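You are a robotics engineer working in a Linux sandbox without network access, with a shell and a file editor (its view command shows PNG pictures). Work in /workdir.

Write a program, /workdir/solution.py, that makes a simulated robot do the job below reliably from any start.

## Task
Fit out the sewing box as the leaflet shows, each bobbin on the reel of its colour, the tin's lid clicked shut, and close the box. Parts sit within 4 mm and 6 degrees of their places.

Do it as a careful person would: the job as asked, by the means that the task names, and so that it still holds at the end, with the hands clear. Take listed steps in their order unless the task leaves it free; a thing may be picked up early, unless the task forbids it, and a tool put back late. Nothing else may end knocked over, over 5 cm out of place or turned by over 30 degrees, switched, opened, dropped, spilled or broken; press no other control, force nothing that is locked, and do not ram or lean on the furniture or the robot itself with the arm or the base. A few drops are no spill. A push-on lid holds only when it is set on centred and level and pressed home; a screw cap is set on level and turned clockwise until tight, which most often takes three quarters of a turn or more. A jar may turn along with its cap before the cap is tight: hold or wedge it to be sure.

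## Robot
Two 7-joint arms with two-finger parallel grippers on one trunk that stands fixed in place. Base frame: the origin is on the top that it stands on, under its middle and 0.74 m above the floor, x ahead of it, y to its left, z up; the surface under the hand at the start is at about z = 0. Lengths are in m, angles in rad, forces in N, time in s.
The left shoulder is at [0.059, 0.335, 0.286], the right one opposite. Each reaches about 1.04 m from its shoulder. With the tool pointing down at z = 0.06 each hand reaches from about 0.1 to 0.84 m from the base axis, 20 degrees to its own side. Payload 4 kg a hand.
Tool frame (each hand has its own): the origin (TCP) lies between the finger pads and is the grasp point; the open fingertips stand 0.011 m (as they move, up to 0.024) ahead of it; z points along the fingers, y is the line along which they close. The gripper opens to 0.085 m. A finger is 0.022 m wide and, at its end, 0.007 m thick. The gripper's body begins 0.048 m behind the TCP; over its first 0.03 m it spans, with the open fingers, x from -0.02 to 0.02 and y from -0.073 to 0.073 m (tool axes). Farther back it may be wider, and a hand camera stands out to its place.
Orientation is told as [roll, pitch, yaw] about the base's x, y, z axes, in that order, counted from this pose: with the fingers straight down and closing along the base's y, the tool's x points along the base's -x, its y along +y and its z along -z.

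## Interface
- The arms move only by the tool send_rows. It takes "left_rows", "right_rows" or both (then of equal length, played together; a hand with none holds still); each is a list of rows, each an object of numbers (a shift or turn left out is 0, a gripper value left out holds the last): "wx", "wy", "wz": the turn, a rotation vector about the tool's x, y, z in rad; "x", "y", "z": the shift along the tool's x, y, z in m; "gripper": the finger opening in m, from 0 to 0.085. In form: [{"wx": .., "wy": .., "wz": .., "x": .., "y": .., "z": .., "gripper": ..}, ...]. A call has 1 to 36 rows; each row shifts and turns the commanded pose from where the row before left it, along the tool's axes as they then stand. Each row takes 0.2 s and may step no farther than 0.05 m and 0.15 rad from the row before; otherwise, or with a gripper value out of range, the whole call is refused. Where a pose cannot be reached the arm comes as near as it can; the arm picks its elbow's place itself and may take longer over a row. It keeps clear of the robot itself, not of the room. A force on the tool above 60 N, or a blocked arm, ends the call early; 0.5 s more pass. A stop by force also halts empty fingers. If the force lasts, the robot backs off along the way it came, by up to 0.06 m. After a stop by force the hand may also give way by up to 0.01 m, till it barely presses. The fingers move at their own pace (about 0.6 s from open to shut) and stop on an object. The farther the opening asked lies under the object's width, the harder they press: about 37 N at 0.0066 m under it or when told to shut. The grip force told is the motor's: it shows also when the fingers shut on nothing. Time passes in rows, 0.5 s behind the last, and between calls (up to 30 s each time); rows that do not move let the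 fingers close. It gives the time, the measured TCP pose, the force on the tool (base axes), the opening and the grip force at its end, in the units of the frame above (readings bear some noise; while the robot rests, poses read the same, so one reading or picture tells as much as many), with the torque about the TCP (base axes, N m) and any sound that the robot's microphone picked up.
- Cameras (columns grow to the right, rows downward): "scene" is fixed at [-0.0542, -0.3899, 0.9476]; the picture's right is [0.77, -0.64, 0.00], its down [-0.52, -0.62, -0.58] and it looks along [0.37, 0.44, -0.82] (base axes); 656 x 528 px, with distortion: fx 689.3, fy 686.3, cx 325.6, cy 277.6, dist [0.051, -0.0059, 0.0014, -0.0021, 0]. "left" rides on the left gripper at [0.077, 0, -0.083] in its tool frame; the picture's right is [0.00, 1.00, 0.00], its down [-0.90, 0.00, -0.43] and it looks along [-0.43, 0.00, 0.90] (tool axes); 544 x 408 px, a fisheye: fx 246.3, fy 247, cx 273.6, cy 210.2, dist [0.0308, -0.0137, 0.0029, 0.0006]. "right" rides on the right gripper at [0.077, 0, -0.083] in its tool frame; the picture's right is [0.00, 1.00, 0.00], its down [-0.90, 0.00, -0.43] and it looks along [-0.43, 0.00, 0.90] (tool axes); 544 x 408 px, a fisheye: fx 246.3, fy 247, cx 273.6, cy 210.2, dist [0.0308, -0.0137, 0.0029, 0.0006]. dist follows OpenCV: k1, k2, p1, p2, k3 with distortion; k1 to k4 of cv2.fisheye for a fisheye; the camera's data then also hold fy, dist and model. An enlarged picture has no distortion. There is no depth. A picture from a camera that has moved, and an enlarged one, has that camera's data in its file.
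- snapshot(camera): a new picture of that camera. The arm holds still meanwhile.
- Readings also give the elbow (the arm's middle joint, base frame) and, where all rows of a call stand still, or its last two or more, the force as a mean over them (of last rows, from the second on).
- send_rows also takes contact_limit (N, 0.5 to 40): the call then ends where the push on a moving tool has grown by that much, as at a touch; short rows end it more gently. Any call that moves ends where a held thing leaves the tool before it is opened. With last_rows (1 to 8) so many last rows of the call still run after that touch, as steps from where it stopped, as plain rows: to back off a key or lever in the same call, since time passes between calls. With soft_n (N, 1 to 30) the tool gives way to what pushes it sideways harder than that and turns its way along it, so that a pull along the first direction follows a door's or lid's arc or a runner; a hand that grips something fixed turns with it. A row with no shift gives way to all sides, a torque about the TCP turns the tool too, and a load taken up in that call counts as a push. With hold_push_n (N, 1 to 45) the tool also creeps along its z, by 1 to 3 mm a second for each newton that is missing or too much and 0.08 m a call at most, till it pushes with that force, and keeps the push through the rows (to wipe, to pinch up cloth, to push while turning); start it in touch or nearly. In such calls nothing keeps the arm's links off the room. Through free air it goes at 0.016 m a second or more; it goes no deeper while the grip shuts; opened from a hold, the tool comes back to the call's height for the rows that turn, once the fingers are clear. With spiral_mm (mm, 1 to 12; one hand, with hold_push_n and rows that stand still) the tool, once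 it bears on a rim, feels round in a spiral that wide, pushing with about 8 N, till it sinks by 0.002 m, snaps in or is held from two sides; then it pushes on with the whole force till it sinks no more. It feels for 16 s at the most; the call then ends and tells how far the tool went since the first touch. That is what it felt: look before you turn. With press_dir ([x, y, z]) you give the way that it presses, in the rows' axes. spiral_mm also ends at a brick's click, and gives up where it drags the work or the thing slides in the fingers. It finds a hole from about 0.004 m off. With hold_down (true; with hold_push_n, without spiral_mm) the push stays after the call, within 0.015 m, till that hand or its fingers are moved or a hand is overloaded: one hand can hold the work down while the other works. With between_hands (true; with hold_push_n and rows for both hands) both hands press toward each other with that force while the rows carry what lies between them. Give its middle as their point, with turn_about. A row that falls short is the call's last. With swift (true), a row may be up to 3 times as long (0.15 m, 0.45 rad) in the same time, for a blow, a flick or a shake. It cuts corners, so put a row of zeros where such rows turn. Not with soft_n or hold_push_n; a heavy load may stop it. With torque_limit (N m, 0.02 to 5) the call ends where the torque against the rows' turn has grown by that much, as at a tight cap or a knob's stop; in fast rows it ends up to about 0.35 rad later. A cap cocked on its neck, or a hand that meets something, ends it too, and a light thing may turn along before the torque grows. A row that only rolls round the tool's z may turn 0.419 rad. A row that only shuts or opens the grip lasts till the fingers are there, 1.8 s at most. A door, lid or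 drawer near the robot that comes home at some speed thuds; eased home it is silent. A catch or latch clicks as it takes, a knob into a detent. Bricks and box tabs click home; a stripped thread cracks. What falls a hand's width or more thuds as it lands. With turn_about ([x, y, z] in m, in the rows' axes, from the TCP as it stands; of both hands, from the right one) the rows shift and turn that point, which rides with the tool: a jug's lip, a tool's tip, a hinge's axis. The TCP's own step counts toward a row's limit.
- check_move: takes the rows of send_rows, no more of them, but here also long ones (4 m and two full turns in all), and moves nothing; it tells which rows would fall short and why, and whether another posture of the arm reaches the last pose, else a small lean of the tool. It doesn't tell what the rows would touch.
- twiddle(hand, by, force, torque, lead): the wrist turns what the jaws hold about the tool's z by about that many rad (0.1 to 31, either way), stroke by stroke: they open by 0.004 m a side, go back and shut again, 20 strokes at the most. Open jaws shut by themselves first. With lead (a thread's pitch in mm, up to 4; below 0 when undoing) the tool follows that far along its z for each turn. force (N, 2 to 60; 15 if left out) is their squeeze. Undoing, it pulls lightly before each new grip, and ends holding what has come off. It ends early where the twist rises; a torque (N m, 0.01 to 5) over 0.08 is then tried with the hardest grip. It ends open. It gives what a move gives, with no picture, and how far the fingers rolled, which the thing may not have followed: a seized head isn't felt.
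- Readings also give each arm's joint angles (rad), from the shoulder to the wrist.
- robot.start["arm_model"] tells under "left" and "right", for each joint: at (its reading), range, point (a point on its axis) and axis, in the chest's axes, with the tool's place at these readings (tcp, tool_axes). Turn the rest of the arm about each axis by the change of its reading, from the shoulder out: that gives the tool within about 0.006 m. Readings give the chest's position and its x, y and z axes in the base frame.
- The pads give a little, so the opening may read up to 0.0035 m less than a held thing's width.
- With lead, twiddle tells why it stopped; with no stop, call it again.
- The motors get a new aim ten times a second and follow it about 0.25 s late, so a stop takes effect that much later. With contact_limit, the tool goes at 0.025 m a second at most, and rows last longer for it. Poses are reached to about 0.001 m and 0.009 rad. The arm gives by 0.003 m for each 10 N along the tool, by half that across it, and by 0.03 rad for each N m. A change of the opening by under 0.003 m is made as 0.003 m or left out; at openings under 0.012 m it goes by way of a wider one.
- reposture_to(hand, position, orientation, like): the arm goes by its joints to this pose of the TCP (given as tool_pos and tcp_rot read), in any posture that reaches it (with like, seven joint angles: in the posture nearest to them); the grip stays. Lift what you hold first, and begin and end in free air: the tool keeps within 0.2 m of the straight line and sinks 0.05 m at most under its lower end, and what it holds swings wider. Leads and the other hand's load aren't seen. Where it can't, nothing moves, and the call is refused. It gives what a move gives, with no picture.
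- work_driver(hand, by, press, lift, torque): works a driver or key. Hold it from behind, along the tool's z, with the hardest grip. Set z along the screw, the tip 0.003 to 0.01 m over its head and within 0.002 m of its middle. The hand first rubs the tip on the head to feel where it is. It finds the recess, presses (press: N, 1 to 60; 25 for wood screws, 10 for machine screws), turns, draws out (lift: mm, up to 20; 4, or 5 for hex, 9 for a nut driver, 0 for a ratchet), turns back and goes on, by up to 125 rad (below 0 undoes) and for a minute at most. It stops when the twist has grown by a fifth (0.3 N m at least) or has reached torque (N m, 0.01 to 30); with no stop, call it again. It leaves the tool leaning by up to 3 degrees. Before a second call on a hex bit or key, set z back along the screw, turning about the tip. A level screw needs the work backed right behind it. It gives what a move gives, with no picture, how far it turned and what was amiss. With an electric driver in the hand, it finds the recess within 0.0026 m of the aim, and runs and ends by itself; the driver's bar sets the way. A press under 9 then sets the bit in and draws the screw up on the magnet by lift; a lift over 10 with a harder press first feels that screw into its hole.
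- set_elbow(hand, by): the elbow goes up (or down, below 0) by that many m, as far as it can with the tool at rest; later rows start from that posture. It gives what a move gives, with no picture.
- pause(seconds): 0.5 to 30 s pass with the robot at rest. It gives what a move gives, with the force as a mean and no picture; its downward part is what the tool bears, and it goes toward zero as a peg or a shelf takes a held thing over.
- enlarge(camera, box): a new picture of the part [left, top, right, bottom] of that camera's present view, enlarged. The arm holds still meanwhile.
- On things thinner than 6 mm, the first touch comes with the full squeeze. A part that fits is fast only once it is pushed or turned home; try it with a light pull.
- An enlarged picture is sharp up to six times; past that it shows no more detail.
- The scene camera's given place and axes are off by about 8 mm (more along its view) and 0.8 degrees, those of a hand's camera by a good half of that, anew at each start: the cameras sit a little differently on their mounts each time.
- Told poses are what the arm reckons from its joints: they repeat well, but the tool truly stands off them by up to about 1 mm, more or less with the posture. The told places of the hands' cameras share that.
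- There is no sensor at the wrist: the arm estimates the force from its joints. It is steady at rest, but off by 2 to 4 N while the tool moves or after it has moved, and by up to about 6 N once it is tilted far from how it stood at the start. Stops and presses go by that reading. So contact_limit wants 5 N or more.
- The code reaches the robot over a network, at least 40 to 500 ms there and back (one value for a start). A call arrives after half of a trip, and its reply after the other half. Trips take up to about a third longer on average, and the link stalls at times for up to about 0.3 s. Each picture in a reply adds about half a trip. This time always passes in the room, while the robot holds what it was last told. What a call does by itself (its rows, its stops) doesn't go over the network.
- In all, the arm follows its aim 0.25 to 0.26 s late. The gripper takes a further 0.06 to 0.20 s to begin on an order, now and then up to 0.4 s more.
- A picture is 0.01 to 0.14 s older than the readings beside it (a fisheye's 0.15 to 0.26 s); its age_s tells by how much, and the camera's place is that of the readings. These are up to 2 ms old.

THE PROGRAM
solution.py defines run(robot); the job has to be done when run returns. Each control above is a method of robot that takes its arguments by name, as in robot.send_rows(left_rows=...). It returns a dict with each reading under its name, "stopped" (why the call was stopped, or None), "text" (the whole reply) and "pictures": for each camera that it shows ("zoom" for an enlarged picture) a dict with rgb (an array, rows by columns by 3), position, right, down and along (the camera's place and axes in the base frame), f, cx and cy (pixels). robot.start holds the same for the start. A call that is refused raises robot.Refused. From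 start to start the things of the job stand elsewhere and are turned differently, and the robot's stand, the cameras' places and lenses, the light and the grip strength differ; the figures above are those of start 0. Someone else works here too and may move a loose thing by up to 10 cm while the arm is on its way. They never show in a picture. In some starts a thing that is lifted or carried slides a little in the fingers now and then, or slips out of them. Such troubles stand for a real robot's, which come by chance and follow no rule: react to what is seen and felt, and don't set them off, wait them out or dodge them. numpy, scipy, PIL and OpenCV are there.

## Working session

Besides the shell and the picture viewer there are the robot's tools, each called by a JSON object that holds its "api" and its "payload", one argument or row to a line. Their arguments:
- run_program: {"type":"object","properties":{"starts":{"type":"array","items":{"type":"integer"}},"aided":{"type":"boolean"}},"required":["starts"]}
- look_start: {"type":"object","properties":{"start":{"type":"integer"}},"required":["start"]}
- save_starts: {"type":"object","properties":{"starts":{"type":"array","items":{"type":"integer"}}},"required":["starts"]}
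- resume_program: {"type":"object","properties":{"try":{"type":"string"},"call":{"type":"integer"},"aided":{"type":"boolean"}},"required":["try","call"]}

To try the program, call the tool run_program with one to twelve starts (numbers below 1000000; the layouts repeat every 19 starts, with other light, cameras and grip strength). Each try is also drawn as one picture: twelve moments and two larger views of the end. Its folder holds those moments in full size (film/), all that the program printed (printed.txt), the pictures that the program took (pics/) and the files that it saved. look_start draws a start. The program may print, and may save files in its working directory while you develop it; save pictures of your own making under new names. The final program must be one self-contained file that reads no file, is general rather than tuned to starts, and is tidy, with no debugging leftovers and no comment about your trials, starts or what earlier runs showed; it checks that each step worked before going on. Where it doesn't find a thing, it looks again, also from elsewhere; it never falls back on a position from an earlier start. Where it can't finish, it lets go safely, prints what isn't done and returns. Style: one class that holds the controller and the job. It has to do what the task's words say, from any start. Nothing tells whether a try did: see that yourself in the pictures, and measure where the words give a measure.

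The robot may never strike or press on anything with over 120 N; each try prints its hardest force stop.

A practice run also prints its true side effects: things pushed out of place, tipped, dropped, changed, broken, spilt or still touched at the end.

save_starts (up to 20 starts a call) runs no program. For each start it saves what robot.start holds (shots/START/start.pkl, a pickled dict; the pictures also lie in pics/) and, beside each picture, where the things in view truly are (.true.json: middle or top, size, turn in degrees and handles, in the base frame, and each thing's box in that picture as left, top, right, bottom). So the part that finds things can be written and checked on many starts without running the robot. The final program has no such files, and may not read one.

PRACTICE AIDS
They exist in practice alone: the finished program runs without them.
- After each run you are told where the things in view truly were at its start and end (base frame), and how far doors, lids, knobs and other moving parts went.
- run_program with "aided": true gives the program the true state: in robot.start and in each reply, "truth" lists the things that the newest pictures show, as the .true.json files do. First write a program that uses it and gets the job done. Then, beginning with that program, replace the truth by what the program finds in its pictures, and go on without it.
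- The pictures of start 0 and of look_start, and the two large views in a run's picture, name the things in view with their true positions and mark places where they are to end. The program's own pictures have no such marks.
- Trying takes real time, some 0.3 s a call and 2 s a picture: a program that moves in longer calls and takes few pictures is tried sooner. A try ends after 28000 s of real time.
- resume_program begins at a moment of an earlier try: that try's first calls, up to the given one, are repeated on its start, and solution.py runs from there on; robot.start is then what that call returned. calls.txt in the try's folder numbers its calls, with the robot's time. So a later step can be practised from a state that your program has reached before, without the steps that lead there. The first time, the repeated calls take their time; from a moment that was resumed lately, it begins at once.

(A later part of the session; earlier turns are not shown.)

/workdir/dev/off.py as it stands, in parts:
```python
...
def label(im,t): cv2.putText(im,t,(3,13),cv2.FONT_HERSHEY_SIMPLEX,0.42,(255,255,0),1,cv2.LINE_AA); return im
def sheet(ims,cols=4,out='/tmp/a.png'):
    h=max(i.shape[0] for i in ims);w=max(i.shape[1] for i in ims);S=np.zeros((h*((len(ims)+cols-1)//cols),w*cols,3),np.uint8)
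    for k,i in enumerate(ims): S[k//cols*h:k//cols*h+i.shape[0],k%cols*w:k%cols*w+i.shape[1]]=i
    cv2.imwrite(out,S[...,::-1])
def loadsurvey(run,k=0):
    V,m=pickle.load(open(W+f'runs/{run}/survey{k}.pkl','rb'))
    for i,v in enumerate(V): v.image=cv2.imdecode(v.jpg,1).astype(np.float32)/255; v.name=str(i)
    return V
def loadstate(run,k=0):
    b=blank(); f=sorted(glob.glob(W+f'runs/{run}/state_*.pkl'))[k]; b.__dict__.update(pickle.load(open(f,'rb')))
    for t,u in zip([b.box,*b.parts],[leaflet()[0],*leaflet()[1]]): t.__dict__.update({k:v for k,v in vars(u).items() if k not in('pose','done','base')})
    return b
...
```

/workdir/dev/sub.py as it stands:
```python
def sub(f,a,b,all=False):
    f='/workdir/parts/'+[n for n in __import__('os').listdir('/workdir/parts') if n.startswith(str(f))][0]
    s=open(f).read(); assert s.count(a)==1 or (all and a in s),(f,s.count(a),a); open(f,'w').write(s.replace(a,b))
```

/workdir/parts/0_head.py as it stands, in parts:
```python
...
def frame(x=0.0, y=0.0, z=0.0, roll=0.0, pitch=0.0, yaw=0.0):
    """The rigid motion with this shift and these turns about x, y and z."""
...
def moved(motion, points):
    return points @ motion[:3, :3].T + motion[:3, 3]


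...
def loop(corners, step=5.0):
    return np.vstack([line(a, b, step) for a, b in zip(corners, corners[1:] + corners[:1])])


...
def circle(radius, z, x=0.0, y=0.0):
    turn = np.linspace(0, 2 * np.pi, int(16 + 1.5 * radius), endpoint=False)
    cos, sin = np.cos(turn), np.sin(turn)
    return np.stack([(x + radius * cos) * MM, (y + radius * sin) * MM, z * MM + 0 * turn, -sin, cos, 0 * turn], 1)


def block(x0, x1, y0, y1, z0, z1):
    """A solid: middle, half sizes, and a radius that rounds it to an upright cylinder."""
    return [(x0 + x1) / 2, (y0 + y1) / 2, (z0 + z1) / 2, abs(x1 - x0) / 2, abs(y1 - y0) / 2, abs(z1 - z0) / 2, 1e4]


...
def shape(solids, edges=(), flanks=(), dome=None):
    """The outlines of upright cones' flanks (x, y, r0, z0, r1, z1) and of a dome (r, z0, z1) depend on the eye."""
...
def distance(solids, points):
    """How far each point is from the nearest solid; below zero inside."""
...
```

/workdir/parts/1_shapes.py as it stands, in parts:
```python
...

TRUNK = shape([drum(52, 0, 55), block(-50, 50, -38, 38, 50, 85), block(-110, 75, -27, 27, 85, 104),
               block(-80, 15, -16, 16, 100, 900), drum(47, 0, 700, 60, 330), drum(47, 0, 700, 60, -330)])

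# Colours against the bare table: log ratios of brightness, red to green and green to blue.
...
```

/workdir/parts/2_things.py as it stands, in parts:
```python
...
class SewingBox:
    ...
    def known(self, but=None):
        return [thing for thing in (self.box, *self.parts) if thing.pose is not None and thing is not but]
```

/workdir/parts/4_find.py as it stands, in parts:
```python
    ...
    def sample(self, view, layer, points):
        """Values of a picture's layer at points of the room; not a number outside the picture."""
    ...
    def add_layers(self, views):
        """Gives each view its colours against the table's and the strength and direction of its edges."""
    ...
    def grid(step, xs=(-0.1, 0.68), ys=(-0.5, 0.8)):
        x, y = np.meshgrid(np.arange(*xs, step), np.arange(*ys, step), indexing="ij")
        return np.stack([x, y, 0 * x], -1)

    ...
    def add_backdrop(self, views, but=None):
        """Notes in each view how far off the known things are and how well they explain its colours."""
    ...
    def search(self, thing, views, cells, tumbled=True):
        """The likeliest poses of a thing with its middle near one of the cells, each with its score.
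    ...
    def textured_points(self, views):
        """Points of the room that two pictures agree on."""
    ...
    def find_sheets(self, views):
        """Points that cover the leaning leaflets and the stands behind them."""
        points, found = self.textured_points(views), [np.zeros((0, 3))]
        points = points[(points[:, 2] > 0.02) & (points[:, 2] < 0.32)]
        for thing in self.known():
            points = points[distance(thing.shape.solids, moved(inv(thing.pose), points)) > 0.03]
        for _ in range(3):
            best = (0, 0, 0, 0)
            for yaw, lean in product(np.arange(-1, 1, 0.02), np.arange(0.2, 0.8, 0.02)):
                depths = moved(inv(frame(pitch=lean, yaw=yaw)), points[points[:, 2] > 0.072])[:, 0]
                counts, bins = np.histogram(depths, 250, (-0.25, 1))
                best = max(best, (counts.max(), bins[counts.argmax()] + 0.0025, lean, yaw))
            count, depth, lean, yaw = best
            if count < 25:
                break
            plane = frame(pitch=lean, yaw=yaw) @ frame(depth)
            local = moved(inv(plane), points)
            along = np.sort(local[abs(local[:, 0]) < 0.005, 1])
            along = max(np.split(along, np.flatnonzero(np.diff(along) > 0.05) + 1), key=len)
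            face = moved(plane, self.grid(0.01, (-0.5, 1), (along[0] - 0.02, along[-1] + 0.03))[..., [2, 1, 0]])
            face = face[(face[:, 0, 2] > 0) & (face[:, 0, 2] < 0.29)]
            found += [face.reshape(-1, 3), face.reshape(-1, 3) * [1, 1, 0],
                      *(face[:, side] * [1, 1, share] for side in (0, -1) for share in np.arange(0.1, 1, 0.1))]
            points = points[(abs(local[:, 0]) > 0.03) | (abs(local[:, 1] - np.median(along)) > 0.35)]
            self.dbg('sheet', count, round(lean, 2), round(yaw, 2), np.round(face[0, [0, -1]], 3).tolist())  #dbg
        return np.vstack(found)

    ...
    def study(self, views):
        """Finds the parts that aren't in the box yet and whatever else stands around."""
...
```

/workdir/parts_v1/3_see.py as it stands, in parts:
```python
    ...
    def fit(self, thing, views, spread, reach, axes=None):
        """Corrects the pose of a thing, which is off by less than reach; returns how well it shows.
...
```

```bash
cd /workdir && cat dev/off.py dev/sub.py dev/t25.py dev/t26.py /tmp/e1.py; ls runs; ls dev; git status 2>&1 | head -3
```

```text
"""offline harness: builds the class from parts and loads saved survey pictures"""
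import pickle,glob,json,os,sys,time
import numpy as np, cv2
W='/workdir/'
def source():
    s=''
    for f in sorted(glob.glob(W+'parts/*.py')):
        t=open(f).read()
        if os.path.basename(f).startswith('3_') and 'class SewingBox' not in s: s+='class SewingBox:\n'
        s+=t
    return s
exec(compile(source(),'core','exec'))
MOUNT=frame(0.077,0,-0.083); c,s_=0.9022,0.4314; MOUNT[:3,:3]=Rotation.from_matrix(np.array([[0,1,0],[-c,0,-s_],[-s_,0,c]]).T).as_matrix()
def blank():
    b=SewingBox.__new__(SewingBox); b.mount={h:MOUNT for h in SIDE}; b.correction={h:np.eye(4) for h in SIDE}; b.opening=lambda h:0.085; b.box,b.parts=leaflet(); b.white,b.gauge,b.mistaken={},[],[]; b.sheets=b.clutter=np.zeros((0,3)); b.held=None; b.dbg=lambda k,*a:(k!='fit') and print(k,*a); return b
def loadv(b,path,hand=None):
    p=pickle.load(open(path,'rb')); n=os.path.basename(path)[:-4]; v=b.make_view(hand or ('left' if n[0]=='l' else 'right'),p); v.name=n; v.rgb=p['rgb']; return v
def survey(b,run): return [loadv(b,f) for f in sorted(glob.glob(W+f'runs/{run}/[lr][0-9][ab].pkl'))]
def truth(n):
    out={}
    for f in glob.glob(W+f'shots/{n%19}/pics/*.true.json'):
        t=json.load(open(f)); 
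        for o in (t if isinstance(t,list) else t.get('things',t)): out[(o['name'],tuple(o['centre']))]=o
    return list(out.values())
def overlay(b,v,items,crop=None,size=400):
    im=v.rgb if hasattr(v,'rgb') else (v.image*255).astype(np.uint8); pts=[]
    for form,pose,others in items:
        e=b.visible_edges(v,form,pose,others); pts.append(b.project(v,moved(inv(b.camera(v))@pose,e[:,:3]))[0])
    pts=np.vstack(pts)
    if crop and len(pts): lo,hi=pts.min(0)-crop,pts.max(0)+crop
    else: lo,hi=np.zeros(2),np.array(im.shape[1::-1],float)
    s=size/max(hi-lo); o=cv2.warpAffine(im,np.array([[s,0,-lo[0]*s],[0,s,-lo[1]*s]]),(size,size),flags=cv2.INTER_CUBIC)
    o=np.clip(o*(200/max(np.percentile(o,95),60)),0,255).astype(np.uint8)
    for u in (pts-lo)*s: cv2.circle(o,(int(u[0]*16),int(u[1]*16)),12,(0,255,255),-1,cv2.LINE_AA,4)
    return np.ascontiguousarray(o[::-1,::-1])
def label(im,t): cv2.putText(im,t,(3,13),cv2.FONT_HERSHEY_SIMPLEX,0.42,(255,255,0),1,cv2.LINE_AA); return im
def sheet(ims,cols=4,out='/tmp/a.png'):
    h=max(i.shape[0] for i in ims);w=max(i.shape[1] for i in ims);S=np.zeros((h*((len(ims)+cols-1)//cols),w*cols,3),np.uint8)
    for k,i in enumerate(ims): S[k//cols*h:k//cols*h+i.shape[0],k%cols*w:k%cols*w+i.shape[1]]=i
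    cv2.imwrite(out,S[...,::-1])
def loadsurvey(run,k=0):
    V,m=pickle.load(open(W+f'runs/{run}/survey{k}.pkl','rb'))
    for i,v in enumerate(V): v.image=cv2.imdecode(v.jpg,1).astype(np.float32)/255; v.name=str(i)
    return V
def loadstate(run,k=0):
    b=blank(); f=sorted(glob.glob(W+f'runs/{run}/state_*.pkl'))[k]; b.__dict__.update(pickle.load(open(f,'rb')))
    for t,u in zip([b.box,*b.parts],[leaflet()[0],*leaflet()[1]]): t.__dict__.update({k:v for k,v in vars(u).items() if k not in('pose','done','base')})
    return b
def loadpic(b,run,n,hand,opening=0.085):
    from PIL import Image
    p=json.load(open(W+f'runs/{run}/pics/{n:03d}_zoom.json')); p['rgb']=np.array(Image.open(W+f'runs/{run}/pics/{n:03d}_zoom.png').convert('RGB'))
    p={k:(np.array(v) if isinstance(v,list) else v) for k,v in p.items()}
    v=b.make_view(hand,p); v.opening=opening; v.name=str(n); return v
def sub(f,a,b,all=False):
    f='/workdir/parts/'+[n for n in __import__('os').listdir('/workdir/parts') if n.startswith(str(f))][0]
    s=open(f).read(); assert s.count(a)==1 or (all and a in s),(f,s.count(a),a); open(f,'w').write(s.replace(a,b))
exec(open('/workdir/dev/off.py').read())
for run in sys.argv[1:]:
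    b=loadstate(run,0); V=loadsurvey(run,0); old={t.name:t.pose for t in b.parts}; log=[]
    b.dbg=lambda k,*a: log.append((k,*a)) if k=='round' else None
    b.add_layers(V); t0=time.time(); b.study(V)
    print(run,round(time.time()-t0),[(t.name, None if t.pose is None else round(1000*norm((t.pose-old[t.name])[:3,3]),1)) for t in b.parts if t.pose is None or norm((t.pose-old[t.name])[:3,3])>0.0015], sorted([(round(float(l[2]),2),round(float(l[3]),2),l[1]) for l in log])[:4])
exec(open('/workdir/dev/off.py').read())
np.set_printoptions(suppress=True,precision=3,linewidth=200)
run='016_start9'; ims=[]
names=[l[4:].split(' t=')[0].rsplit(' ',2) for l in open(W+f'runs/{run}/log.txt') if l.startswith('===')][:-1]
for k,(name,x,y) in enumerate(names):
    if len(sys.argv)>1 and str(k) not in sys.argv[1:]: continue
    b=loadstate(run,k); V=loadsurvey(run,k); b.add_layers(V); t=[p for p in b.parts if p.name==name][0]
    t0=time.time(); b.add_backdrop(V,t); t1=time.time()
    g=b.grid(0.004,(float(x)-0.22,float(x)+0.22),(float(y)-0.22,float(y)+0.22)).reshape(-1,3)
    g=g[cKDTree(b.sheets[:,:2]).query(g[:,:2])[0]>0.012]
    cells=np.vstack([g+[0,0,z] for z in (0.006,0.02,0.04,0.06)])
    R=b.search(t,V,cells)
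    print(name,f'{t1-t0:.1f}s {time.time()-t1:.1f}s',[(round(float(s),2),np.round(moved(p,t.shape.middle)*1000).astype(int).tolist(),round(float(lean(p)),2)) for s,p in R[:3]])
    p=R[0][1]; best=sorted(V,key=lambda v:-len(b.visible_edges(v,t.shape,p,b.known())))
    for v in (best[0],best[2]): ims.append(label(overlay(b,v,[(t.shape,p,b.known())],crop=14,size=260),name))
sheet(ims,6)
def run(robot):
    self=SewingBox(robot); self.dbg('resume')
    P={t.name:t for t in self.parts}
    todo=[('long divider',(0.33,0.33),(0.6,0)),('left short divider',(0.45,0.40),(-0.5,0)),('right short divider',(0.26,0.2),(0.4,0)),
          ('red reel',(0.3,0.0),(0,0.9)),('yellow reel',(0.33,0.25),(0,0.6)),('red bobbin',(0.24,-0.2),(0,1.0)),('needle case',(0.42,-0.02),(0,0.5)),
          ('thimble',(0.2,-0.1),(0,0.9)),('pincushion',(0.45,-0.18),(0,1.0)),('tin lid',(0.25,0.1),(0,0.8)),('green reel',(0.2,-0.02),(0,0.0)),('peg rail',(0.33,-0.12),(0.5,0))]
    for name,(x,y),(roll,pitch) in todo:
        t=P[name]
        try:
            plan=self.plan(t,t.pose)
            self.pick(t,plan); h=plan.hand
            p=np.r_[x,y,0.14,0,0,0]; p[5]=middle_yaw(h,tool_at(p))
            self.travel(h,p); p[3:5]=roll,pitch; p[2]=0.13; self.move(h,[p])
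            self.held=None; self.set_fingers(h,0.085)
            p[3:5]=0; p[2]=0.22; self.move(h,[p])
            spot,views=t.pose[:3,3],[]; t.pose=None
            for bearing in (0, 1.57, 3.14, 4.71):
                hand = self.face(spot, bearing + np.array([-0.5, 0, 0.5]), 0.2)
                views += [self.enlarge(hand, (left, 8, left + 260, 268)) for left in (22, 262) if hand]
            self.dbg('survey', views); self.dbg('part', name+f' {spot[0]:.3f} {spot[1]:.3f}')
        except (RuntimeError,AttributeError,robot.Refused) as e:
            print(name,e); self.held=None
            for h in SIDE: self.stand_ready(h)
    views=[]
    for hand, stations in STATIONS.items():
        self.unwind(hand)
        for x, y, yaw in stations:
            self.travel(hand, (x, y, HIGH, 0, 0, yaw), 0.085)
            views += [self.enlarge(hand, (left, 8, left + 260, 268)) for left in (22, 262)]
    self.dbg('survey', views); self.dbg('part','end')
    for h in SIDE: self.park(h)
002_start0
003_start0
004_start0
005_start0
006_start0
007_start10
007_start11
007_start12
007_start4
008_start0
009_start0
010_start0
011_start0
012_start0
013_start1
013_start2
013_start3
013_start4
014_start2
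014_start4
014_start5
015_start6
015_start7
015_start8
015_start9
016_start9
base.py
cal0.pkl
cal10.pkl
cal11.pkl
cal12.pkl
cal4.pkl
cloud10.npy
cloud11.npy
cloud12.npy
cloud4.npy
dbg.txt
gt.py
lid0.pkl
m1.py
m2.py
m3.py
m4.py
m5.py
m6.py
m7.py
meas.py
mont.py
off.py
sub.py
t1.py
t10.py
t11.py
t2.py
t20.py
t21.py
t22.py
t23.py
t24.py
t25.py
t26.py
t27.py
t3.py
t4.py
t5.py
t6.py
t7.py
t8.py
t9.py
white10.pkl
white11.pkl
white12.pkl
white4.pkl
x1.npy
x2.npy
x3.npy
bash: line 147: git: command not found
```

View /workdir/start0/pics/000_scene.png

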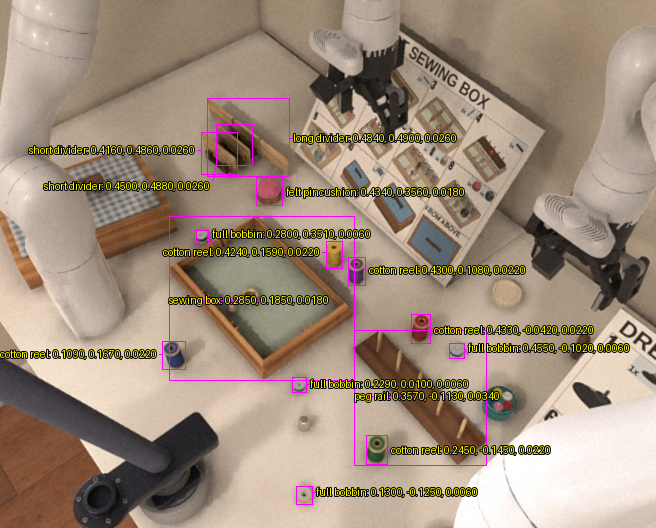

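```bash
cd /workdir && for r in runs/01[345]_*; do echo "## $r"; grep -B2 TROUBLE $r/log.txt | cut -c1-210; done | head -90
```

```text
## runs/013_start1
  fit#2 long divider [-0.1  0.8  0.   0.   0.   0.9] [0.79] at [456.2 473.1   6. ] -67.43
   [150.9] l 8  [ 0.4561  0.4722  0.1113 -0.002   0.      5.1072] F [-2.8, 2.3, 0.4] w 0.0 STOP row 5 (left hand): the held thing left the tool 
  TROUBLE the long divider has slipped out of the fingers
--
   [484.8] l 8  [ 0.1328 -0.225   0.1168 -0.002   0.      3.1452] F [-0.8, 0.5, 0.5] w 0.0205  
   [486.4] l 13  [ 0.2125 -0.0632  0.1222  0.007   0.002   2.726 ] F [-1.0, 0.8, 0.9] w 0.0 STOP row 5 (left hand): the held thing left the tool heard: thud
  TROUBLE the green bobbin has slipped out of the fingers
## runs/013_start2
  lower [-1.9 -0.3  7.1  0.   1.  -0.6]
   [212.9] l 3 {'hold_p': 9, 'spiral': 3} [ 0.25    0.231   0.0608 -0.012  -0.251   3.081 ] F [0.7, -3.7, -0.3] w 0.0048 STOP row 3 (left hand): it sank and bears again, or is held from two sides the left tool 
  TROUBLE the left short divider doesn't go home
## runs/013_start3
   [287.0] r 12 {'contac': 7} [ 0.1126  0.1621  0.0409 -0.002   0.003  -4.4472] F [1.2, 0.6, 0.3] w 0.0376  
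   [288.4] r 2  [ 0.1125  0.1622  0.041  -0.002   0.003  -4.4472] F [1.5, 0.5, 0.2] w 0.0  
  TROUBLE the grip on the red reel has failed
## runs/013_start4
  lower [-0.1 -0.4  5.1  7.   4.  10.6]
   [257.9] l 3 {'hold_p': 9, 'spiral': 3} [0.2561 0.1452 0.0568 0.007  0.002  3.14  ] F [0.6, -1.5, 8.4] w 0.0052  the left tool went since the first touch: [0.0001, 0.0008, -0.0003]
  TROUBLE the right short divider doesn't go home
## runs/014_start2
   [687.5] r 13 {'contac': 7} [ 0.4876  0.1326  0.0369  0.005   0.252  -3.1432] F [-1.2, -1.3, 1.9] w 0.0595  
   [689.4] r 2  [ 0.488   0.1326  0.0382 -0.002   0.252  -3.1432] F [-2.1, -0.8, 3.9] w 0.0388  
  TROUBLE the grip on the pincushion has failed
--
  grip [0.87 0.77 0.34 0.36 0.74] [np.float64(-0.3), np.float64(-0.3), np.float64(-9.6), np.float64(-11.1), np.float64(-0.3)]
  fit#112 box [0. 0. 0. 0. 0. 0.] [0.] at [280.2 189.4   0.1] -93.93
  TROUBLE the box isn't where it was
## runs/014_start4
   [319.5] l 22 {'contac': 9} [ 0.3328  0.187   0.1089  0.003  -0.011   1.571 ] F [-1.7, 1.5, -1.0] w 0.0052 STOP row 3 (left hand): touch 
   [322.6] l 12  [ 0.332   0.1878  0.1687  0.002  -0.009   1.571 ] F [-2.0, -1.3, -2.8] w 0.0052  
  TROUBLE the peg rail doesn't go home
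## runs/014_start5
   [387.2] r 8  [ 0.5453 -0.0933  0.1413  0.     -0.003  -1.838 ] F [-1.2, -0.2, -2.7] w 0.0255  
   [388.7] r 11  [ 0.5082 -0.0387  0.1444 -0.002   0.004  -1.927 ] F [0.6, -0.9, -2.3] w 0.0255  right hand out of reach, approached as far as the arm can: row 2 (row 2: joint 1 at its end (1 is at the shoulder
  TROUBLE the right arm fell short of its goal
## runs/015_start6
  placed [0.2 0.3 0. ]
=== green bobbin t=564.0 real=739
  TROUBLE no hand can get at the green bobbin
--
   [707.3] r 17  [ 0.1382  0.1949  0.1149 -0.001  -0.002   0.002 ] F [1.2, -0.7, -2.4] w 0.0304 J [ 1.1  0.8 -0.5  0.4]  
  fit#91 thimble [-0.3 -0.2] [0.03] at [139.  194.8   0. ] -90.0
  TROUBLE the thimble isn't where it was
--
   [741.2] r 20  [ 0.4572  0.1452  0.1098  0.002  -0.005  -3.14  ] F [1.6, 0.7, -0.5] w 0.0576 J [ 1.   0.9  0.2 -0.2]  
  fit#92 pincushion [1.4 2.6] [0.37] at [460.9 144.8   0. ] -150.0
  TROUBLE the pincushion isn't where it was
--
   [788.8] r 22  [ 0.4208 -0.122   0.1112  0.004   0.002  -3.3992] F [0.8, -0.4, -1.1] w 0.0592 J [ 0.6  0.5  0.2 -0.1]  
  fit#93 button tin [0.3 0.2] [0.03] at [ 420.5 -121.4    0. ] -150.0
  TROUBLE the button tin isn't where it was
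## runs/015_start7
   [698.0] l 8  [ 0.4466  0.4832  0.1139  0.005  -0.253   1.571 ] F [0.3, -0.1, 0.3] w 0.0312 J [-0.2  0.5  0.   0.4]  
  fit#97 thimble [ 1.  -0.7] [0.03] at [445.8 501.8   0. ] -180.0
  TROUBLE the thimble isn't where it was
--
   [744.6] r 24  [ 0.4703  0.0736  0.1108  0.      0.003  -3.6632] F [-0.4, 1.0, 3.4] w 0.0571 J [ 0.9  0.8  0.3 -0.2]  
  fit#98 pincushion [ 1.4 -2.7] [0.34] at [472.8  71.2   0. ] -75.0
  TROUBLE the pincushion isn't where it was
--
   [848.9] r 3 {'hold_p': 32} [ 0.2891  0.1141  0.0669  0.004   0.002  -1.433 ] F [-3.4, -5.1, 28.6] w 0.0 J [ 1.   0.7 -0.1  0.1]  heard: snap
   [851.0] r 7  [ 0.2876  0.1114  0.1321  0.004   0.002  -1.433 ] F [-1.3, -0.6, 2.6] w 0.0 J [ 1.   0.6 -0.1  0.1]  
  TROUBLE the right arm fell short of its goal
## runs/015_start8
   [767.9] l 9  [ 0.4982 -0.1242  0.1143  0.002   0.      0.258 ] F [-0.8, 0.0, 2.1] w 0.0296 J [ 0.6  1.  -0.4  0.3]  
  fit#105 thimble [-0.5  0.2] [0.41] at [ 498.7 -123.6    0. ] -90.0
  TROUBLE the thimble isn't where it was
--
   [796.7] r 14  [ 0.453   0.0089  0.1093  0.002  -0.003  -3.6702] F [-0.2, -0.5, 0.6] w 0.058 J [ 0.7  0.7  0.  -0. ]  
  fit#106 pincushion [ 2.4 -2.9] [0.42] at [456.    7.2   0. ] -75.0
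  TROUBLE the pincushion isn't where it was
--
   [890.2] r 3 {'hold_p': 32} [ 0.2545  0.0091  0.068  -0.005  -0.     -4.1492] F [-2.9, -7.8, 32.2] w 0.0 J [ 1.1  0.6  0.1 -0.1]  
   [892.3] r 7  [ 0.2546  0.0086  0.134  -0.002   0.     -4.1492] F [-0.5, 0.1, -0.6] w 0.0 J [ 1.1  0.4  0.1 -0.1]  
  TROUBLE the right arm fell short of its goal
## runs/015_start9
   [498.6] l 13 {'contac': 7} [ 0.2178 -0.2125  0.0265 -0.     -0.003   1.572 ] F [0.7, 0.8, 0.6] w 0.0338 J [ 1.1  1.  -0.4  0.4]  
   [500.0] l 2  [ 0.2179 -0.2135  0.0266  0.     -0.004   1.574 ] F [0.5, 1.2, 0.4] w 0.0 J [ 1.1  1.  -0.4  0.4]  
  TROUBLE the grip on the red bobbin has failed
--
   [721.8] r 18  [ 0.5385 -0.0927  0.11   -0.002  -0.002  -1.571 ] F [-1.4, 0.4, 2.0] w 0.0578 J [ 0.9  0.8  0.8 -0.7]  
  fit#98 pincushion [-0.6  2.4] [0.4] at [539.5 -90.8   0. ] -135.0
  TROUBLE the pincushion isn't where it was
--
   [806.4] r 3 {'hold_p': 32} [ 0.2507  0.1053  0.0681  0.     -0.002  -2.356 ] F [-1.9, -6.1, 29.9] w 0.0 J [ 1.8  0.9  1.1 -0.9]  
   [808.4] r 7  [ 0.2494  0.1044  0.1322  0.004  -0.002  -2.356 ] F [-1.3, -0.3, -0.6] w 0.0 J [ 1.8  0.8  1.1 -0.8]  
  TROUBLE the right arm fell short of its goal
```

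```bash
cd /workdir && mkdir -p bak && cp -r parts bak/parts_1015 && cat > dev/t28.py <<'E'
exec(open('/workdir/dev/off.py').read())
np.set_printoptions(suppress=True,precision=3,linewidth=200)
ims=[]
for run in sys.argv[1:]:
    b=loadstate(run,0); V=loadsurvey(run,0); b.add_layers(V)
    points=b.textured_points(V); points = points[(points[:, 2] > 0.02) & (points[:, 2] < 0.32)]
    for thing in b.known(): points = points[distance(thing.shape.solids, moved(inv(thing.pose), points)) > 0.03]
    for _ in range(2):
        best = (0, 0, 0, 0)
        for yaw, ln in product(np.arange(-1, 1, 0.02), np.arange(0.2, 0.8, 0.02)):
            depths = moved(inv(frame(pitch=ln, yaw=yaw)), points[points[:, 2] > 0.072])[:, 0]
            counts, bins = np.histogram(depths, 250, (-0.25, 1))
            best = max(best, (counts.max(), bins[counts.argmax()] + 0.0025, ln, yaw))
        count, depth, ln, yaw = best
        plane = frame(pitch=ln, yaw=yaw) @ frame(depth); local = moved(inv(plane), points)
        on=local[abs(local[:,0])<0.005]; m=np.median(on[:,1]); z0=-plane[2,3]/plane[2,2]
        g=moved(plane,b.grid(0.0015,(z0-0.02,z0+0.34),(m-0.36,m+0.36))[...,[2,1,0]])
        im=np.nanmedian(np.array([b.sample(v,v.image/b.white[v.hand],g) for v in V]),0)
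        im=np.clip(np.nan_to_num(im)*170,0,255).astype(np.uint8).copy()
        for p in on: cv2.circle(im,(int((p[1]-m+0.36)/0.0015),int((p[2]-z0+0.02)/0.0015)),1,(255,0,0),-1)
        ims.append(label(np.ascontiguousarray(im[::-1,::-1]),f'{run} {count} {ln:.2f} {yaw:.2f}'))
        points = points[(abs(local[:, 0]) > 0.03) | (abs(local[:, 1] - m) > 0.35)]
sheet(ims,2)
E
python3 -W ignore dev/t28.py 015_start7 015_start6 015_start8 013_start3
```

```text
(no output)
```

View /tmp/a.png

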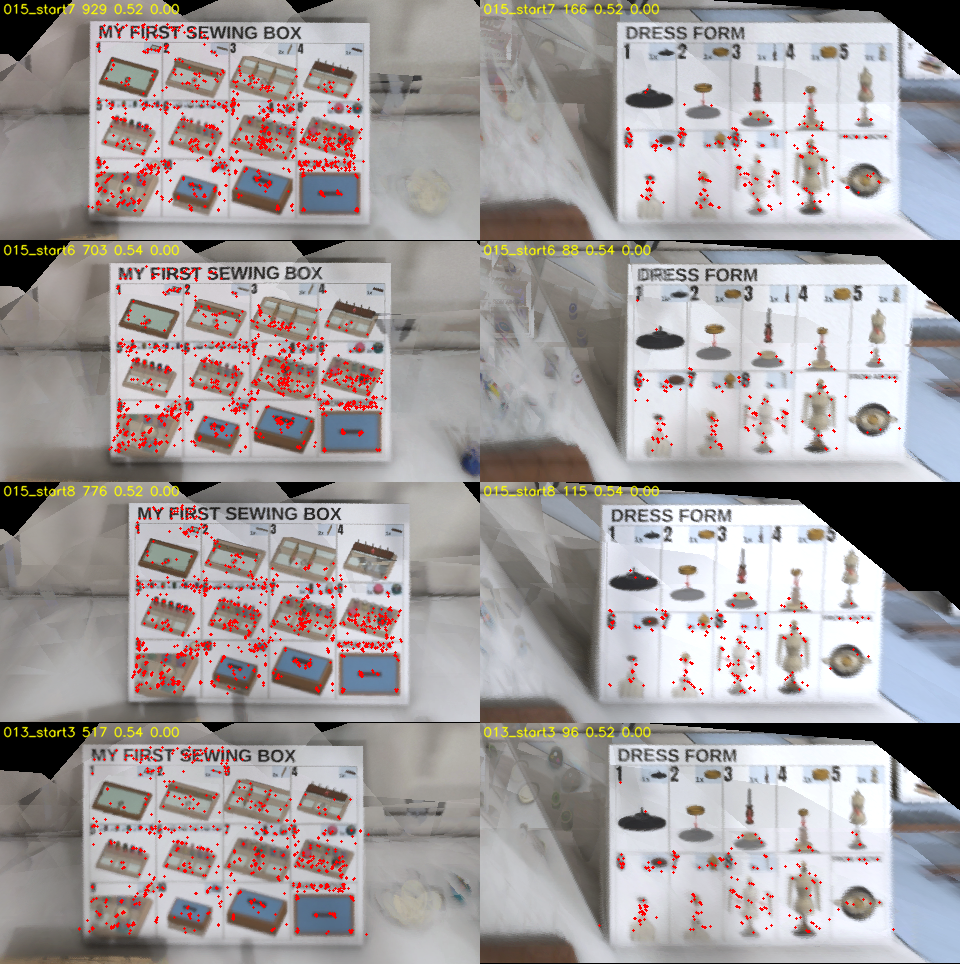

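```bash
cd /workdir && cat > /tmp/p.py <<'E'
exec(open('/workdir/dev/sub.py').read())
sub(1,'''

TRUNK = shape(''','''SHEET = shape([block(0, 2, -210, 210, 0, 300)],
              [loop([(0, -210, 5), (0, 210, 5), (0, 210, 302), (0, -210, 302)], 10)])
TRUNK = shape(''')
sub(4,'''            along = np.sort(local[abs(local[:, 0]) < 0.005, 1])
            along = max(np.split(along, np.flatnonzero(np.diff(along) > 0.05) + 1), key=len)
            face = moved(plane, self.grid(0.01, (-0.5, 1), (along[0] - 0.02, along[-1] + 0.03))[..., [2, 1, 0]])
            face = face[(face[:, 0, 2] > 0) & (face[:, 0, 2] < 0.29)]
''','''            along = local[(abs(local[:, 0]) < 0.005) & (points[:, 2] > 0.04), 1]
            middle = np.percentile(along[abs(along - np.median(along)) < 0.28], (2, 98)).mean()
            sheet, fits = Record(shape=SHEET), []
            for shift in np.arange(-0.03, 0.031, 0.01):
                sheet.pose = plane @ frame(0, middle + shift, -plane[2, 3] / plane[2, 2])
                fits.append((self.fit(sheet, views, (0.001, 0.004), 0.006), sheet.pose))
            face = moved(max(fits, key=lambda fit: fit[0])[1],
                         self.grid(0.01, (0, 0.315), (-0.215, 0.22))[..., [2, 1, 0]] - [0.002, 0, 0])
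''')
sub(4,"(abs(local[:, 1] - np.median(along)) > 0.35)]","(abs(local[:, 1] - middle) > 0.3)]")
sub(4,"np.round(face[0, [0, -1]], 3).tolist())","np.round(face[0, [0, -1]], 3).tolist(), np.round([f[0] for f in fits], 2))")
E
python3 /tmp/p.py; cat > dev/t29.py <<'E'
exec(open('/workdir/dev/off.py').read())
np.set_printoptions(suppress=True,precision=3,linewidth=200)
for run in sys.argv[1:]:
    b=loadstate(run,0); V=loadsurvey(run,0); b.add_layers(V); t0=time.time(); b.find_sheets(V); print(run, round(time.time()-t0))
E
python3 -W ignore dev/t29.py 015_start7 015_start6 015_start8 013_start3 013_start1 015_start9 014_start5
```

```text
sheet 929 0.52 0.0 [[0.537, -0.039, 0.001], [0.537, 0.391, 0.001]] [0.52 0.58 0.7  0.56 0.57 0.52 0.53]
sheet 166 0.52 0.0 [[0.352, -0.689, 0.001], [0.352, -0.259, 0.001]] [0.48 0.57 0.8  0.77 0.49 0.49 0.46]
015_start7 8
sheet 703 0.54 0.0 [[0.531, -0.058, -0.002], [0.531, 0.372, -0.002]] [0.62 0.67 0.65 0.69 0.68 0.62 0.62]
sheet 88 0.54 0.0 [[0.354, -0.692, -0.001], [0.354, -0.262, -0.001]] [0.47 0.64 0.64 0.67 0.64 0.46 0.45]
015_start6 8
sheet 776 0.52 0.0 [[0.538, -0.111, 0.0], [0.538, 0.319, 0.0]] [0.52 0.6  0.68 0.6  0.55 0.51 0.5 ]
sheet 115 0.54 0.0 [[0.354, -0.793, -0.001], [0.354, -0.363, -0.001]] [0.62 0.62 0.71 0.71 0.52 0.5  0.46]
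015_start8 7
sheet 517 0.54 0.0 [[0.533, 0.012, -0.0], [0.533, 0.442, -0.0]] [0.48 0.49 0.55 0.62 0.54 0.52 0.47]
sheet 96 0.52 0.0 [[0.353, -0.69, 0.001], [0.353, -0.26, 0.001]] [0.41 0.5  0.65 0.65 0.5  0.39 0.37]
013_start3 7
sheet 770 0.52 0.0 [[0.519, -0.063, 0.001], [0.519, 0.367, 0.001]] [0.6  0.66 0.81 0.64 0.62 0.61 0.6 ]
sheet 123 0.58 0.0 [[0.352, -0.704, -0.006], [0.352, -0.274, -0.006]] [0.4  0.47 0.43 0.39 0.43 0.38 0.38]
013_start1 5
sheet 803 0.52 0.0 [[0.53, -0.033, 0.002], [0.53, 0.397, 0.002]] [0.61 0.68 0.81 0.65 0.65 0.59 0.59]
sheet 112 0.54 0.0 [[0.353, -0.691, -0.0], [0.353, -0.261, -0.0]] [0.5  0.61 0.61 0.68 0.49 0.49 0.44]
015_start9 6
sheet 633 0.54 0.0 [[0.534, -0.062, -0.0], [0.534, 0.368, -0.0]] [0.53 0.57 0.65 0.56 0.53 0.51 0.5 ]
sheet 94 0.5 0.0 [[0.353, -0.689, 0.002], [0.353, -0.259, 0.002]] [0.5  0.46 0.61 0.61 0.52 0.43 0.43]
014_start5 6
```

```bash
cd /workdir && python3 - <<'E'
exec(open('/workdir/dev/sub.py').read())
sub(4,"self.fit(sheet, views, (0.001, 0.004), 0.006)","self.fit(sheet, views, (0.002, 0.004, 0, 0, 0.01), 0.006)")
E
cat > dev/t30.py <<'E'
exec(open('/workdir/dev/off.py').read())
np.set_printoptions(suppress=True,precision=3,linewidth=200)
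for run in sys.argv[1:]:
    b=loadstate(run,0); V=loadsurvey(run,0); log=[]
    b.dbg=lambda k,*a: log.append((k,*a)) if k=='round' else None
    b.add_layers(V); b.study(V); t=[p for p in b.parts if p.name=='thimble'][0]; old=t.pose
    t0=time.time(); b.add_backdrop(V,t)
    g=b.grid(0.004,(-0.04,0.68)).reshape(-1,3); g=g[cKDTree(b.sheets[:,:2]).query(g[:,:2])[0]>0.008]
    R=b.search(t,V,g+[0,0,0.01],False)
    print(run,sorted([(round(float(l[2]),2),round(float(l[3]),2),l[1]) for l in log])[:3], None if old is None else old[:2,3], f'{time.time()-t0:.0f}s',[(round(float(s),2),np.round(p[:2,3]*1000).astype(int).tolist()) for s,p in R[:3]],flush=True)
E
(OMP_NUM_THREADS=1 python3 -W ignore dev/t30.py 015_start6 015_start7 015_start8 015_start9 014_start5 014_start4 > /tmp/o1 2>&1 &); OMP_NUM_THREADS=1 python3 -W ignore dev/t30.py 013_start1 013_start2 013_start3 013_start4 014_start2 > /tmp/o2 2>&1; sleep 70; cat /tmp/o1 /tmp/o2
```

```text
015_start6 [(0.27, 0.27, 'thimble'), (0.47, 0.12, 'red bobbin'), (0.51, 0.13, 'green bobbin')] [ 0.167 -0.062] 11s [(0.28, [172, -60]), (0.22, [140, 193]), (0.15, [387, 301])]
015_start7 [(0.33, 0.14, 'thimble'), (0.4, 0.09, 'yellow bobbin'), (0.44, 0.28, 'red bobbin')] [ 0.43  -0.219] 13s [(0.3, [428, -220]), (0.2, [441, -221]), (0.13, [408, 511])]
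015_start8 [(0.36, 0.21, 'thimble'), (0.45, 0.14, 'red bobbin'), (0.45, 0.15, 'yellow bobbin')] [ 0.499 -0.124] 15s [(0.34, [500, -124]), (0.14, [395, 314]), (0.14, [395, 198])]
015_start9 [(0.31, 0.17, 'thimble'), (0.45, 0.13, 'blue bobbin'), (0.48, 0.24, 'red bobbin')] [0.492 0.231] 14s [(0.42, [491, 231]), (0.15, [416, 545]), (0.15, [435, 624])]
014_start5 [(0.33, 0.23, 'thimble'), (0.38, 0.15, 'yellow bobbin'), (0.47, 0.17, 'red bobbin')] [0.427 0.187] 12s [(0.41, [427, 187]), (0.19, [438, 533]), (0.18, [438, 523])]
013_start1 [(0.31, 0.2, 'thimble'), (0.37, 0.1, 'yellow bobbin'), (0.45, 0.22, 'green bobbin')] [0.47  0.319] 12s [(0.35, [471, 319]), (0.14, [396, 152]), (0.14, [397, 304])]
013_start2 [(0.33, 0.11, 'blue bobbin'), (0.33, 0.22, 'thimble'), (0.38, 0.19, 'green bobbin')] [ 0.433 -0.025] 14s [(0.34, [432, -25]), (0.18, [392, 576]), (0.16, [270, -85])]
013_start3 [(0.27, 0.14, 'yellow bobbin'), (0.33, 0.23, 'thimble'), (0.35, 0.11, 'purple bobbin')] [0.146 0.077] 11s [(0.33, [149, 77]), (0.2, [158, 168]), (0.15, [411, 537])]
013_start4 [(0.22, 0.16, 'thimble'), (0.4, 0.1, 'red bobbin'), (0.43, 0.11, 'yellow bobbin')] [0.242 0.017] 14s [(0.21, [248, 25]), (0.21, [241, 16]), (0.13, [398, 308])]
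014_start2 [(0.29, 0.11, 'blue bobbin'), (0.32, 0.25, 'thimble'), (0.37, 0.18, 'green bobbin')] [ 0.433 -0.025] 13s [(0.34, [432, -25]), (0.18, [393, 577]), (0.16, [270, -84])]
```

```bash
cd /workdir && python3 - <<'E'
import glob,re,collections
D=collections.defaultdict(list); H=collections.defaultdict(list); A=collections.defaultdict(list)
for f in sorted(glob.glob('runs/015*/log.txt')):
    L=open(f,errors='ignore').read().split('\n'); first=False
    for i,l in enumerate(L):
        if l.startswith('==='): first=True
        m=re.match(r'  fit#\d+ (.*?) \[(.*?)\] \[(.*?)\]',l)
        if m and first: H[m[1].split()[-1]].append(m[3]); first=False
        if m and m[1]=='box': A['box'].append(float(m[3].split()[0]))
        if l.startswith('  placed'):
            m=re.match(r'  fit#\d+ (.*?) \[(.*?)\] \[(.*?)\]',L[i-1]); o=[float(x) for x in l[10:-1].split()]
            D[m[1].split()[-1] if 'lid' not in m[1] else m[1]].append(f'{m[3]}/{(o[0]**2+o[1]**2)**.5:.1f}')
for k,v in D.items(): print(k,*v)
for k,v in H.items(): print('hover',k,*sorted(v)[:6])
print(sorted(A['box'])[:12])
E
grep -h "rise" runs/015*/log.txt | awk '{printf "%s ",$2}'; echo; grep -A28 "=== box lid" runs/015_start9/log.txt | grep -v "^   \[" | cut -c1-150
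```

```text
divider 0.84/0.6 0.87/0.3 0.74/0.1 0.89/0.4 0.92/0.4 0.93/0.5 0.91/1.0 0.95/0.9 0.91/0.5 0.9/0.2 0.9/0.2 0.9/0.7
rail 0.94/0.5 0.92/0.7 0.91/0.1 0.91/0.2
reel 0.77/1.5 0.74/0.9 0.8/2.2 0.77/0.3 0.79/0.6 0.8/1.0 0.78/1.4 0.81/1.0 0.77/0.8 0.76/1.3 0.79/0.5 0.76/0.8 0.79/0.8 0.82/1.6 0.75/0.3 0.8/0.4 0.79/1.1 0.82/0.4 0.79/0.9 0.77/0.9
bobbin 0.86/0.4 0.78/0.4 0.82/0.6 0.84/0.3 0.78/1.1 0.75/0.3 0.79/0.5 0.68/0.5 0.74/1.3 0.66/0.6 0.81/1.2 0.74/0.6 0.69/0.6 0.72/0.4 0.78/0.4 0.78/0.7 0.79/0.7 0.82/0.2
case 0.73/0.3 0.73/0.4 0.76/0.4 0.72/0.6
box lid 0.82/0.8 0.8/1.2 0.77/0.2 0.76/0.3
tin 0.72/0.7 0.69/0.7 0.8/1.1
thimble 0.71/0.4
hover divider 0.7 0.72 0.73 0.73 0.76 0.77
hover rail 0.93 0.94 0.95 0.96
hover reel 0.77 0.78 0.79 0.79 0.8 0.81
hover bobbin 0.63 0.63 0.64 0.65 0.66 0.67
hover case 0.67 0.72 0.73 0.73
hover thimble 0.03 0.03 0.41 0.61
hover pincushion 0.34 0.37 0.4 0.42
hover tin 0.03 0.73 0.74 0.75
hover box 0.82 0.82 0.84 0.86
hover lid 0.48 0.51 0.52
[0.74, 0.78, 0.78, 0.78, 0.79, 0.79, 0.8, 0.8, 0.81, 0.81, 0.81, 0.82]
-0.3 0.3 -0.2 0.7 2.0 1.3 1.9 1.5 1.3 1.1 0.7 0.3 1.5 -0.1 1.4 0.1 0.2 0.2 -0.4 1.1 1.3 1.7 1.7 1.6 0.3 0.9 0.9 1.8 0.4 0.0 -0.8 2.0 0.4 11.5 5.7 3.1 0.4 0.0 0.6 1.3 1.4 1.2 1.9 1.5 1.0 -0.3 0.6 1.1 0.5 -1.4 -0.7 0.6 0.7 0.1 0.8 0.0 0.6 1.1 1.5 2.0 1.6 1.6 1.5 1.2 1.0 1.9 -0.1 -0.0 -0.6 1.8 1.0 
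=== box lid t=829.4 real=1059
  fit#111 box [-0.8 -0.7  0.2  0.   0.  -0.1] [0.82] at [285.4 184.9  -0. ] -89.97
  fit#112 long divider [ 0.5 -0.2  0.   0.   0.  -1.1] [0.83] at [293.9 184.5   8.3] -90.05
  fit#113 left short divider [ 0.1  0.1  0.   0.   0.  -4.9] [0.88] at [255.6 224.7   8.3] -179.97
  fit#114 right short divider [ 0.3  0.   0.   0.   0.  -2.2] [0.92] at [255.8 144.9   8.3] -180.25
  fit#115 peg rail [-0.1  0.2  0.   0.   0.  -7.2] [0.77] at [334.  185.1   8.3] -90.37
  fit#116 red reel [2.  2.1] [0.77] at [336.5 277.   14.7] -89.96
  fit#117 yellow reel [1.4 2. ] [0.8] at [336.6 231.5  14.7] -89.96
  fit#118 green reel [1.6 0.4] [0.8] at [335.6 185.7  14.7] -89.96
  fit#119 blue reel [ 1.1 -0.1] [0.81] at [335.2 140.6  14.7] -89.96
  fit#120 purple reel [ 0.1 -0.6] [0.85] at [335.2  94.2  14.7] -89.96
  fit#121 yellow bobbin [1.4 1.4] [0.77] at [335.1 231.1  58.5] -89.96
  fit#122 green bobbin [ 0.8 -0.2] [0.81] at [334.8 185.4  58.5] -89.96
  fit#123 blue bobbin [ 0.9 -0.6] [0.81] at [334.7 139.9  58.5] -89.96
  fit#124 purple bobbin [ 0.4 -0.3] [0.79] at [334.4  94.8  58.5] -89.96
  fit#125 needle case [0.7 0.5] [0.81] at [265.7 184.9   8.3] -89.97
  fit#126 thimble [0.2 0.1] [0.74] at [230.1 184.9   8.3] -89.97
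  fit#127 button tin [0.8 0.8] [0.46] at [249.8 104.9   8.3] -89.97
  fit#128 box [ 0.2  0.1 -0.4  0.   0.  -1.6] [0.84] at [285.6 185.   -0.4] -90.06
  fit#129 long divider [0.6 0.1 0.  0.  0.  0.4] [0.87] at [294.1 184.9   7.9] -90.05
  fit#130 left short divider [-0.2  0.3  0.   0.   0.  -2.5] [0.89] at [256.  225.1   7.9] -179.92
  fit#131 right short divider [ 0.2 -0.2  0.   0.   0.   0. ] [0.92] at [255.7 145.2   7.9] -180.21
  fit#132 peg rail [-0.7  0.3  0.   0.   0.  -6.7] [0.74] at [333.6 185.2   7.9] -90.44
  fit#133 red reel [-0.4  2.6] [0.8] at [334.4 277.5  14.3] -90.05
  fit#134 yellow reel [-1.   1.9] [0.7] at [334.4 231.4  14.3] -90.05
  fit#135 green reel [-0.8  0.2] [0.78] at [333.4 185.6  14.3] -90.05
```

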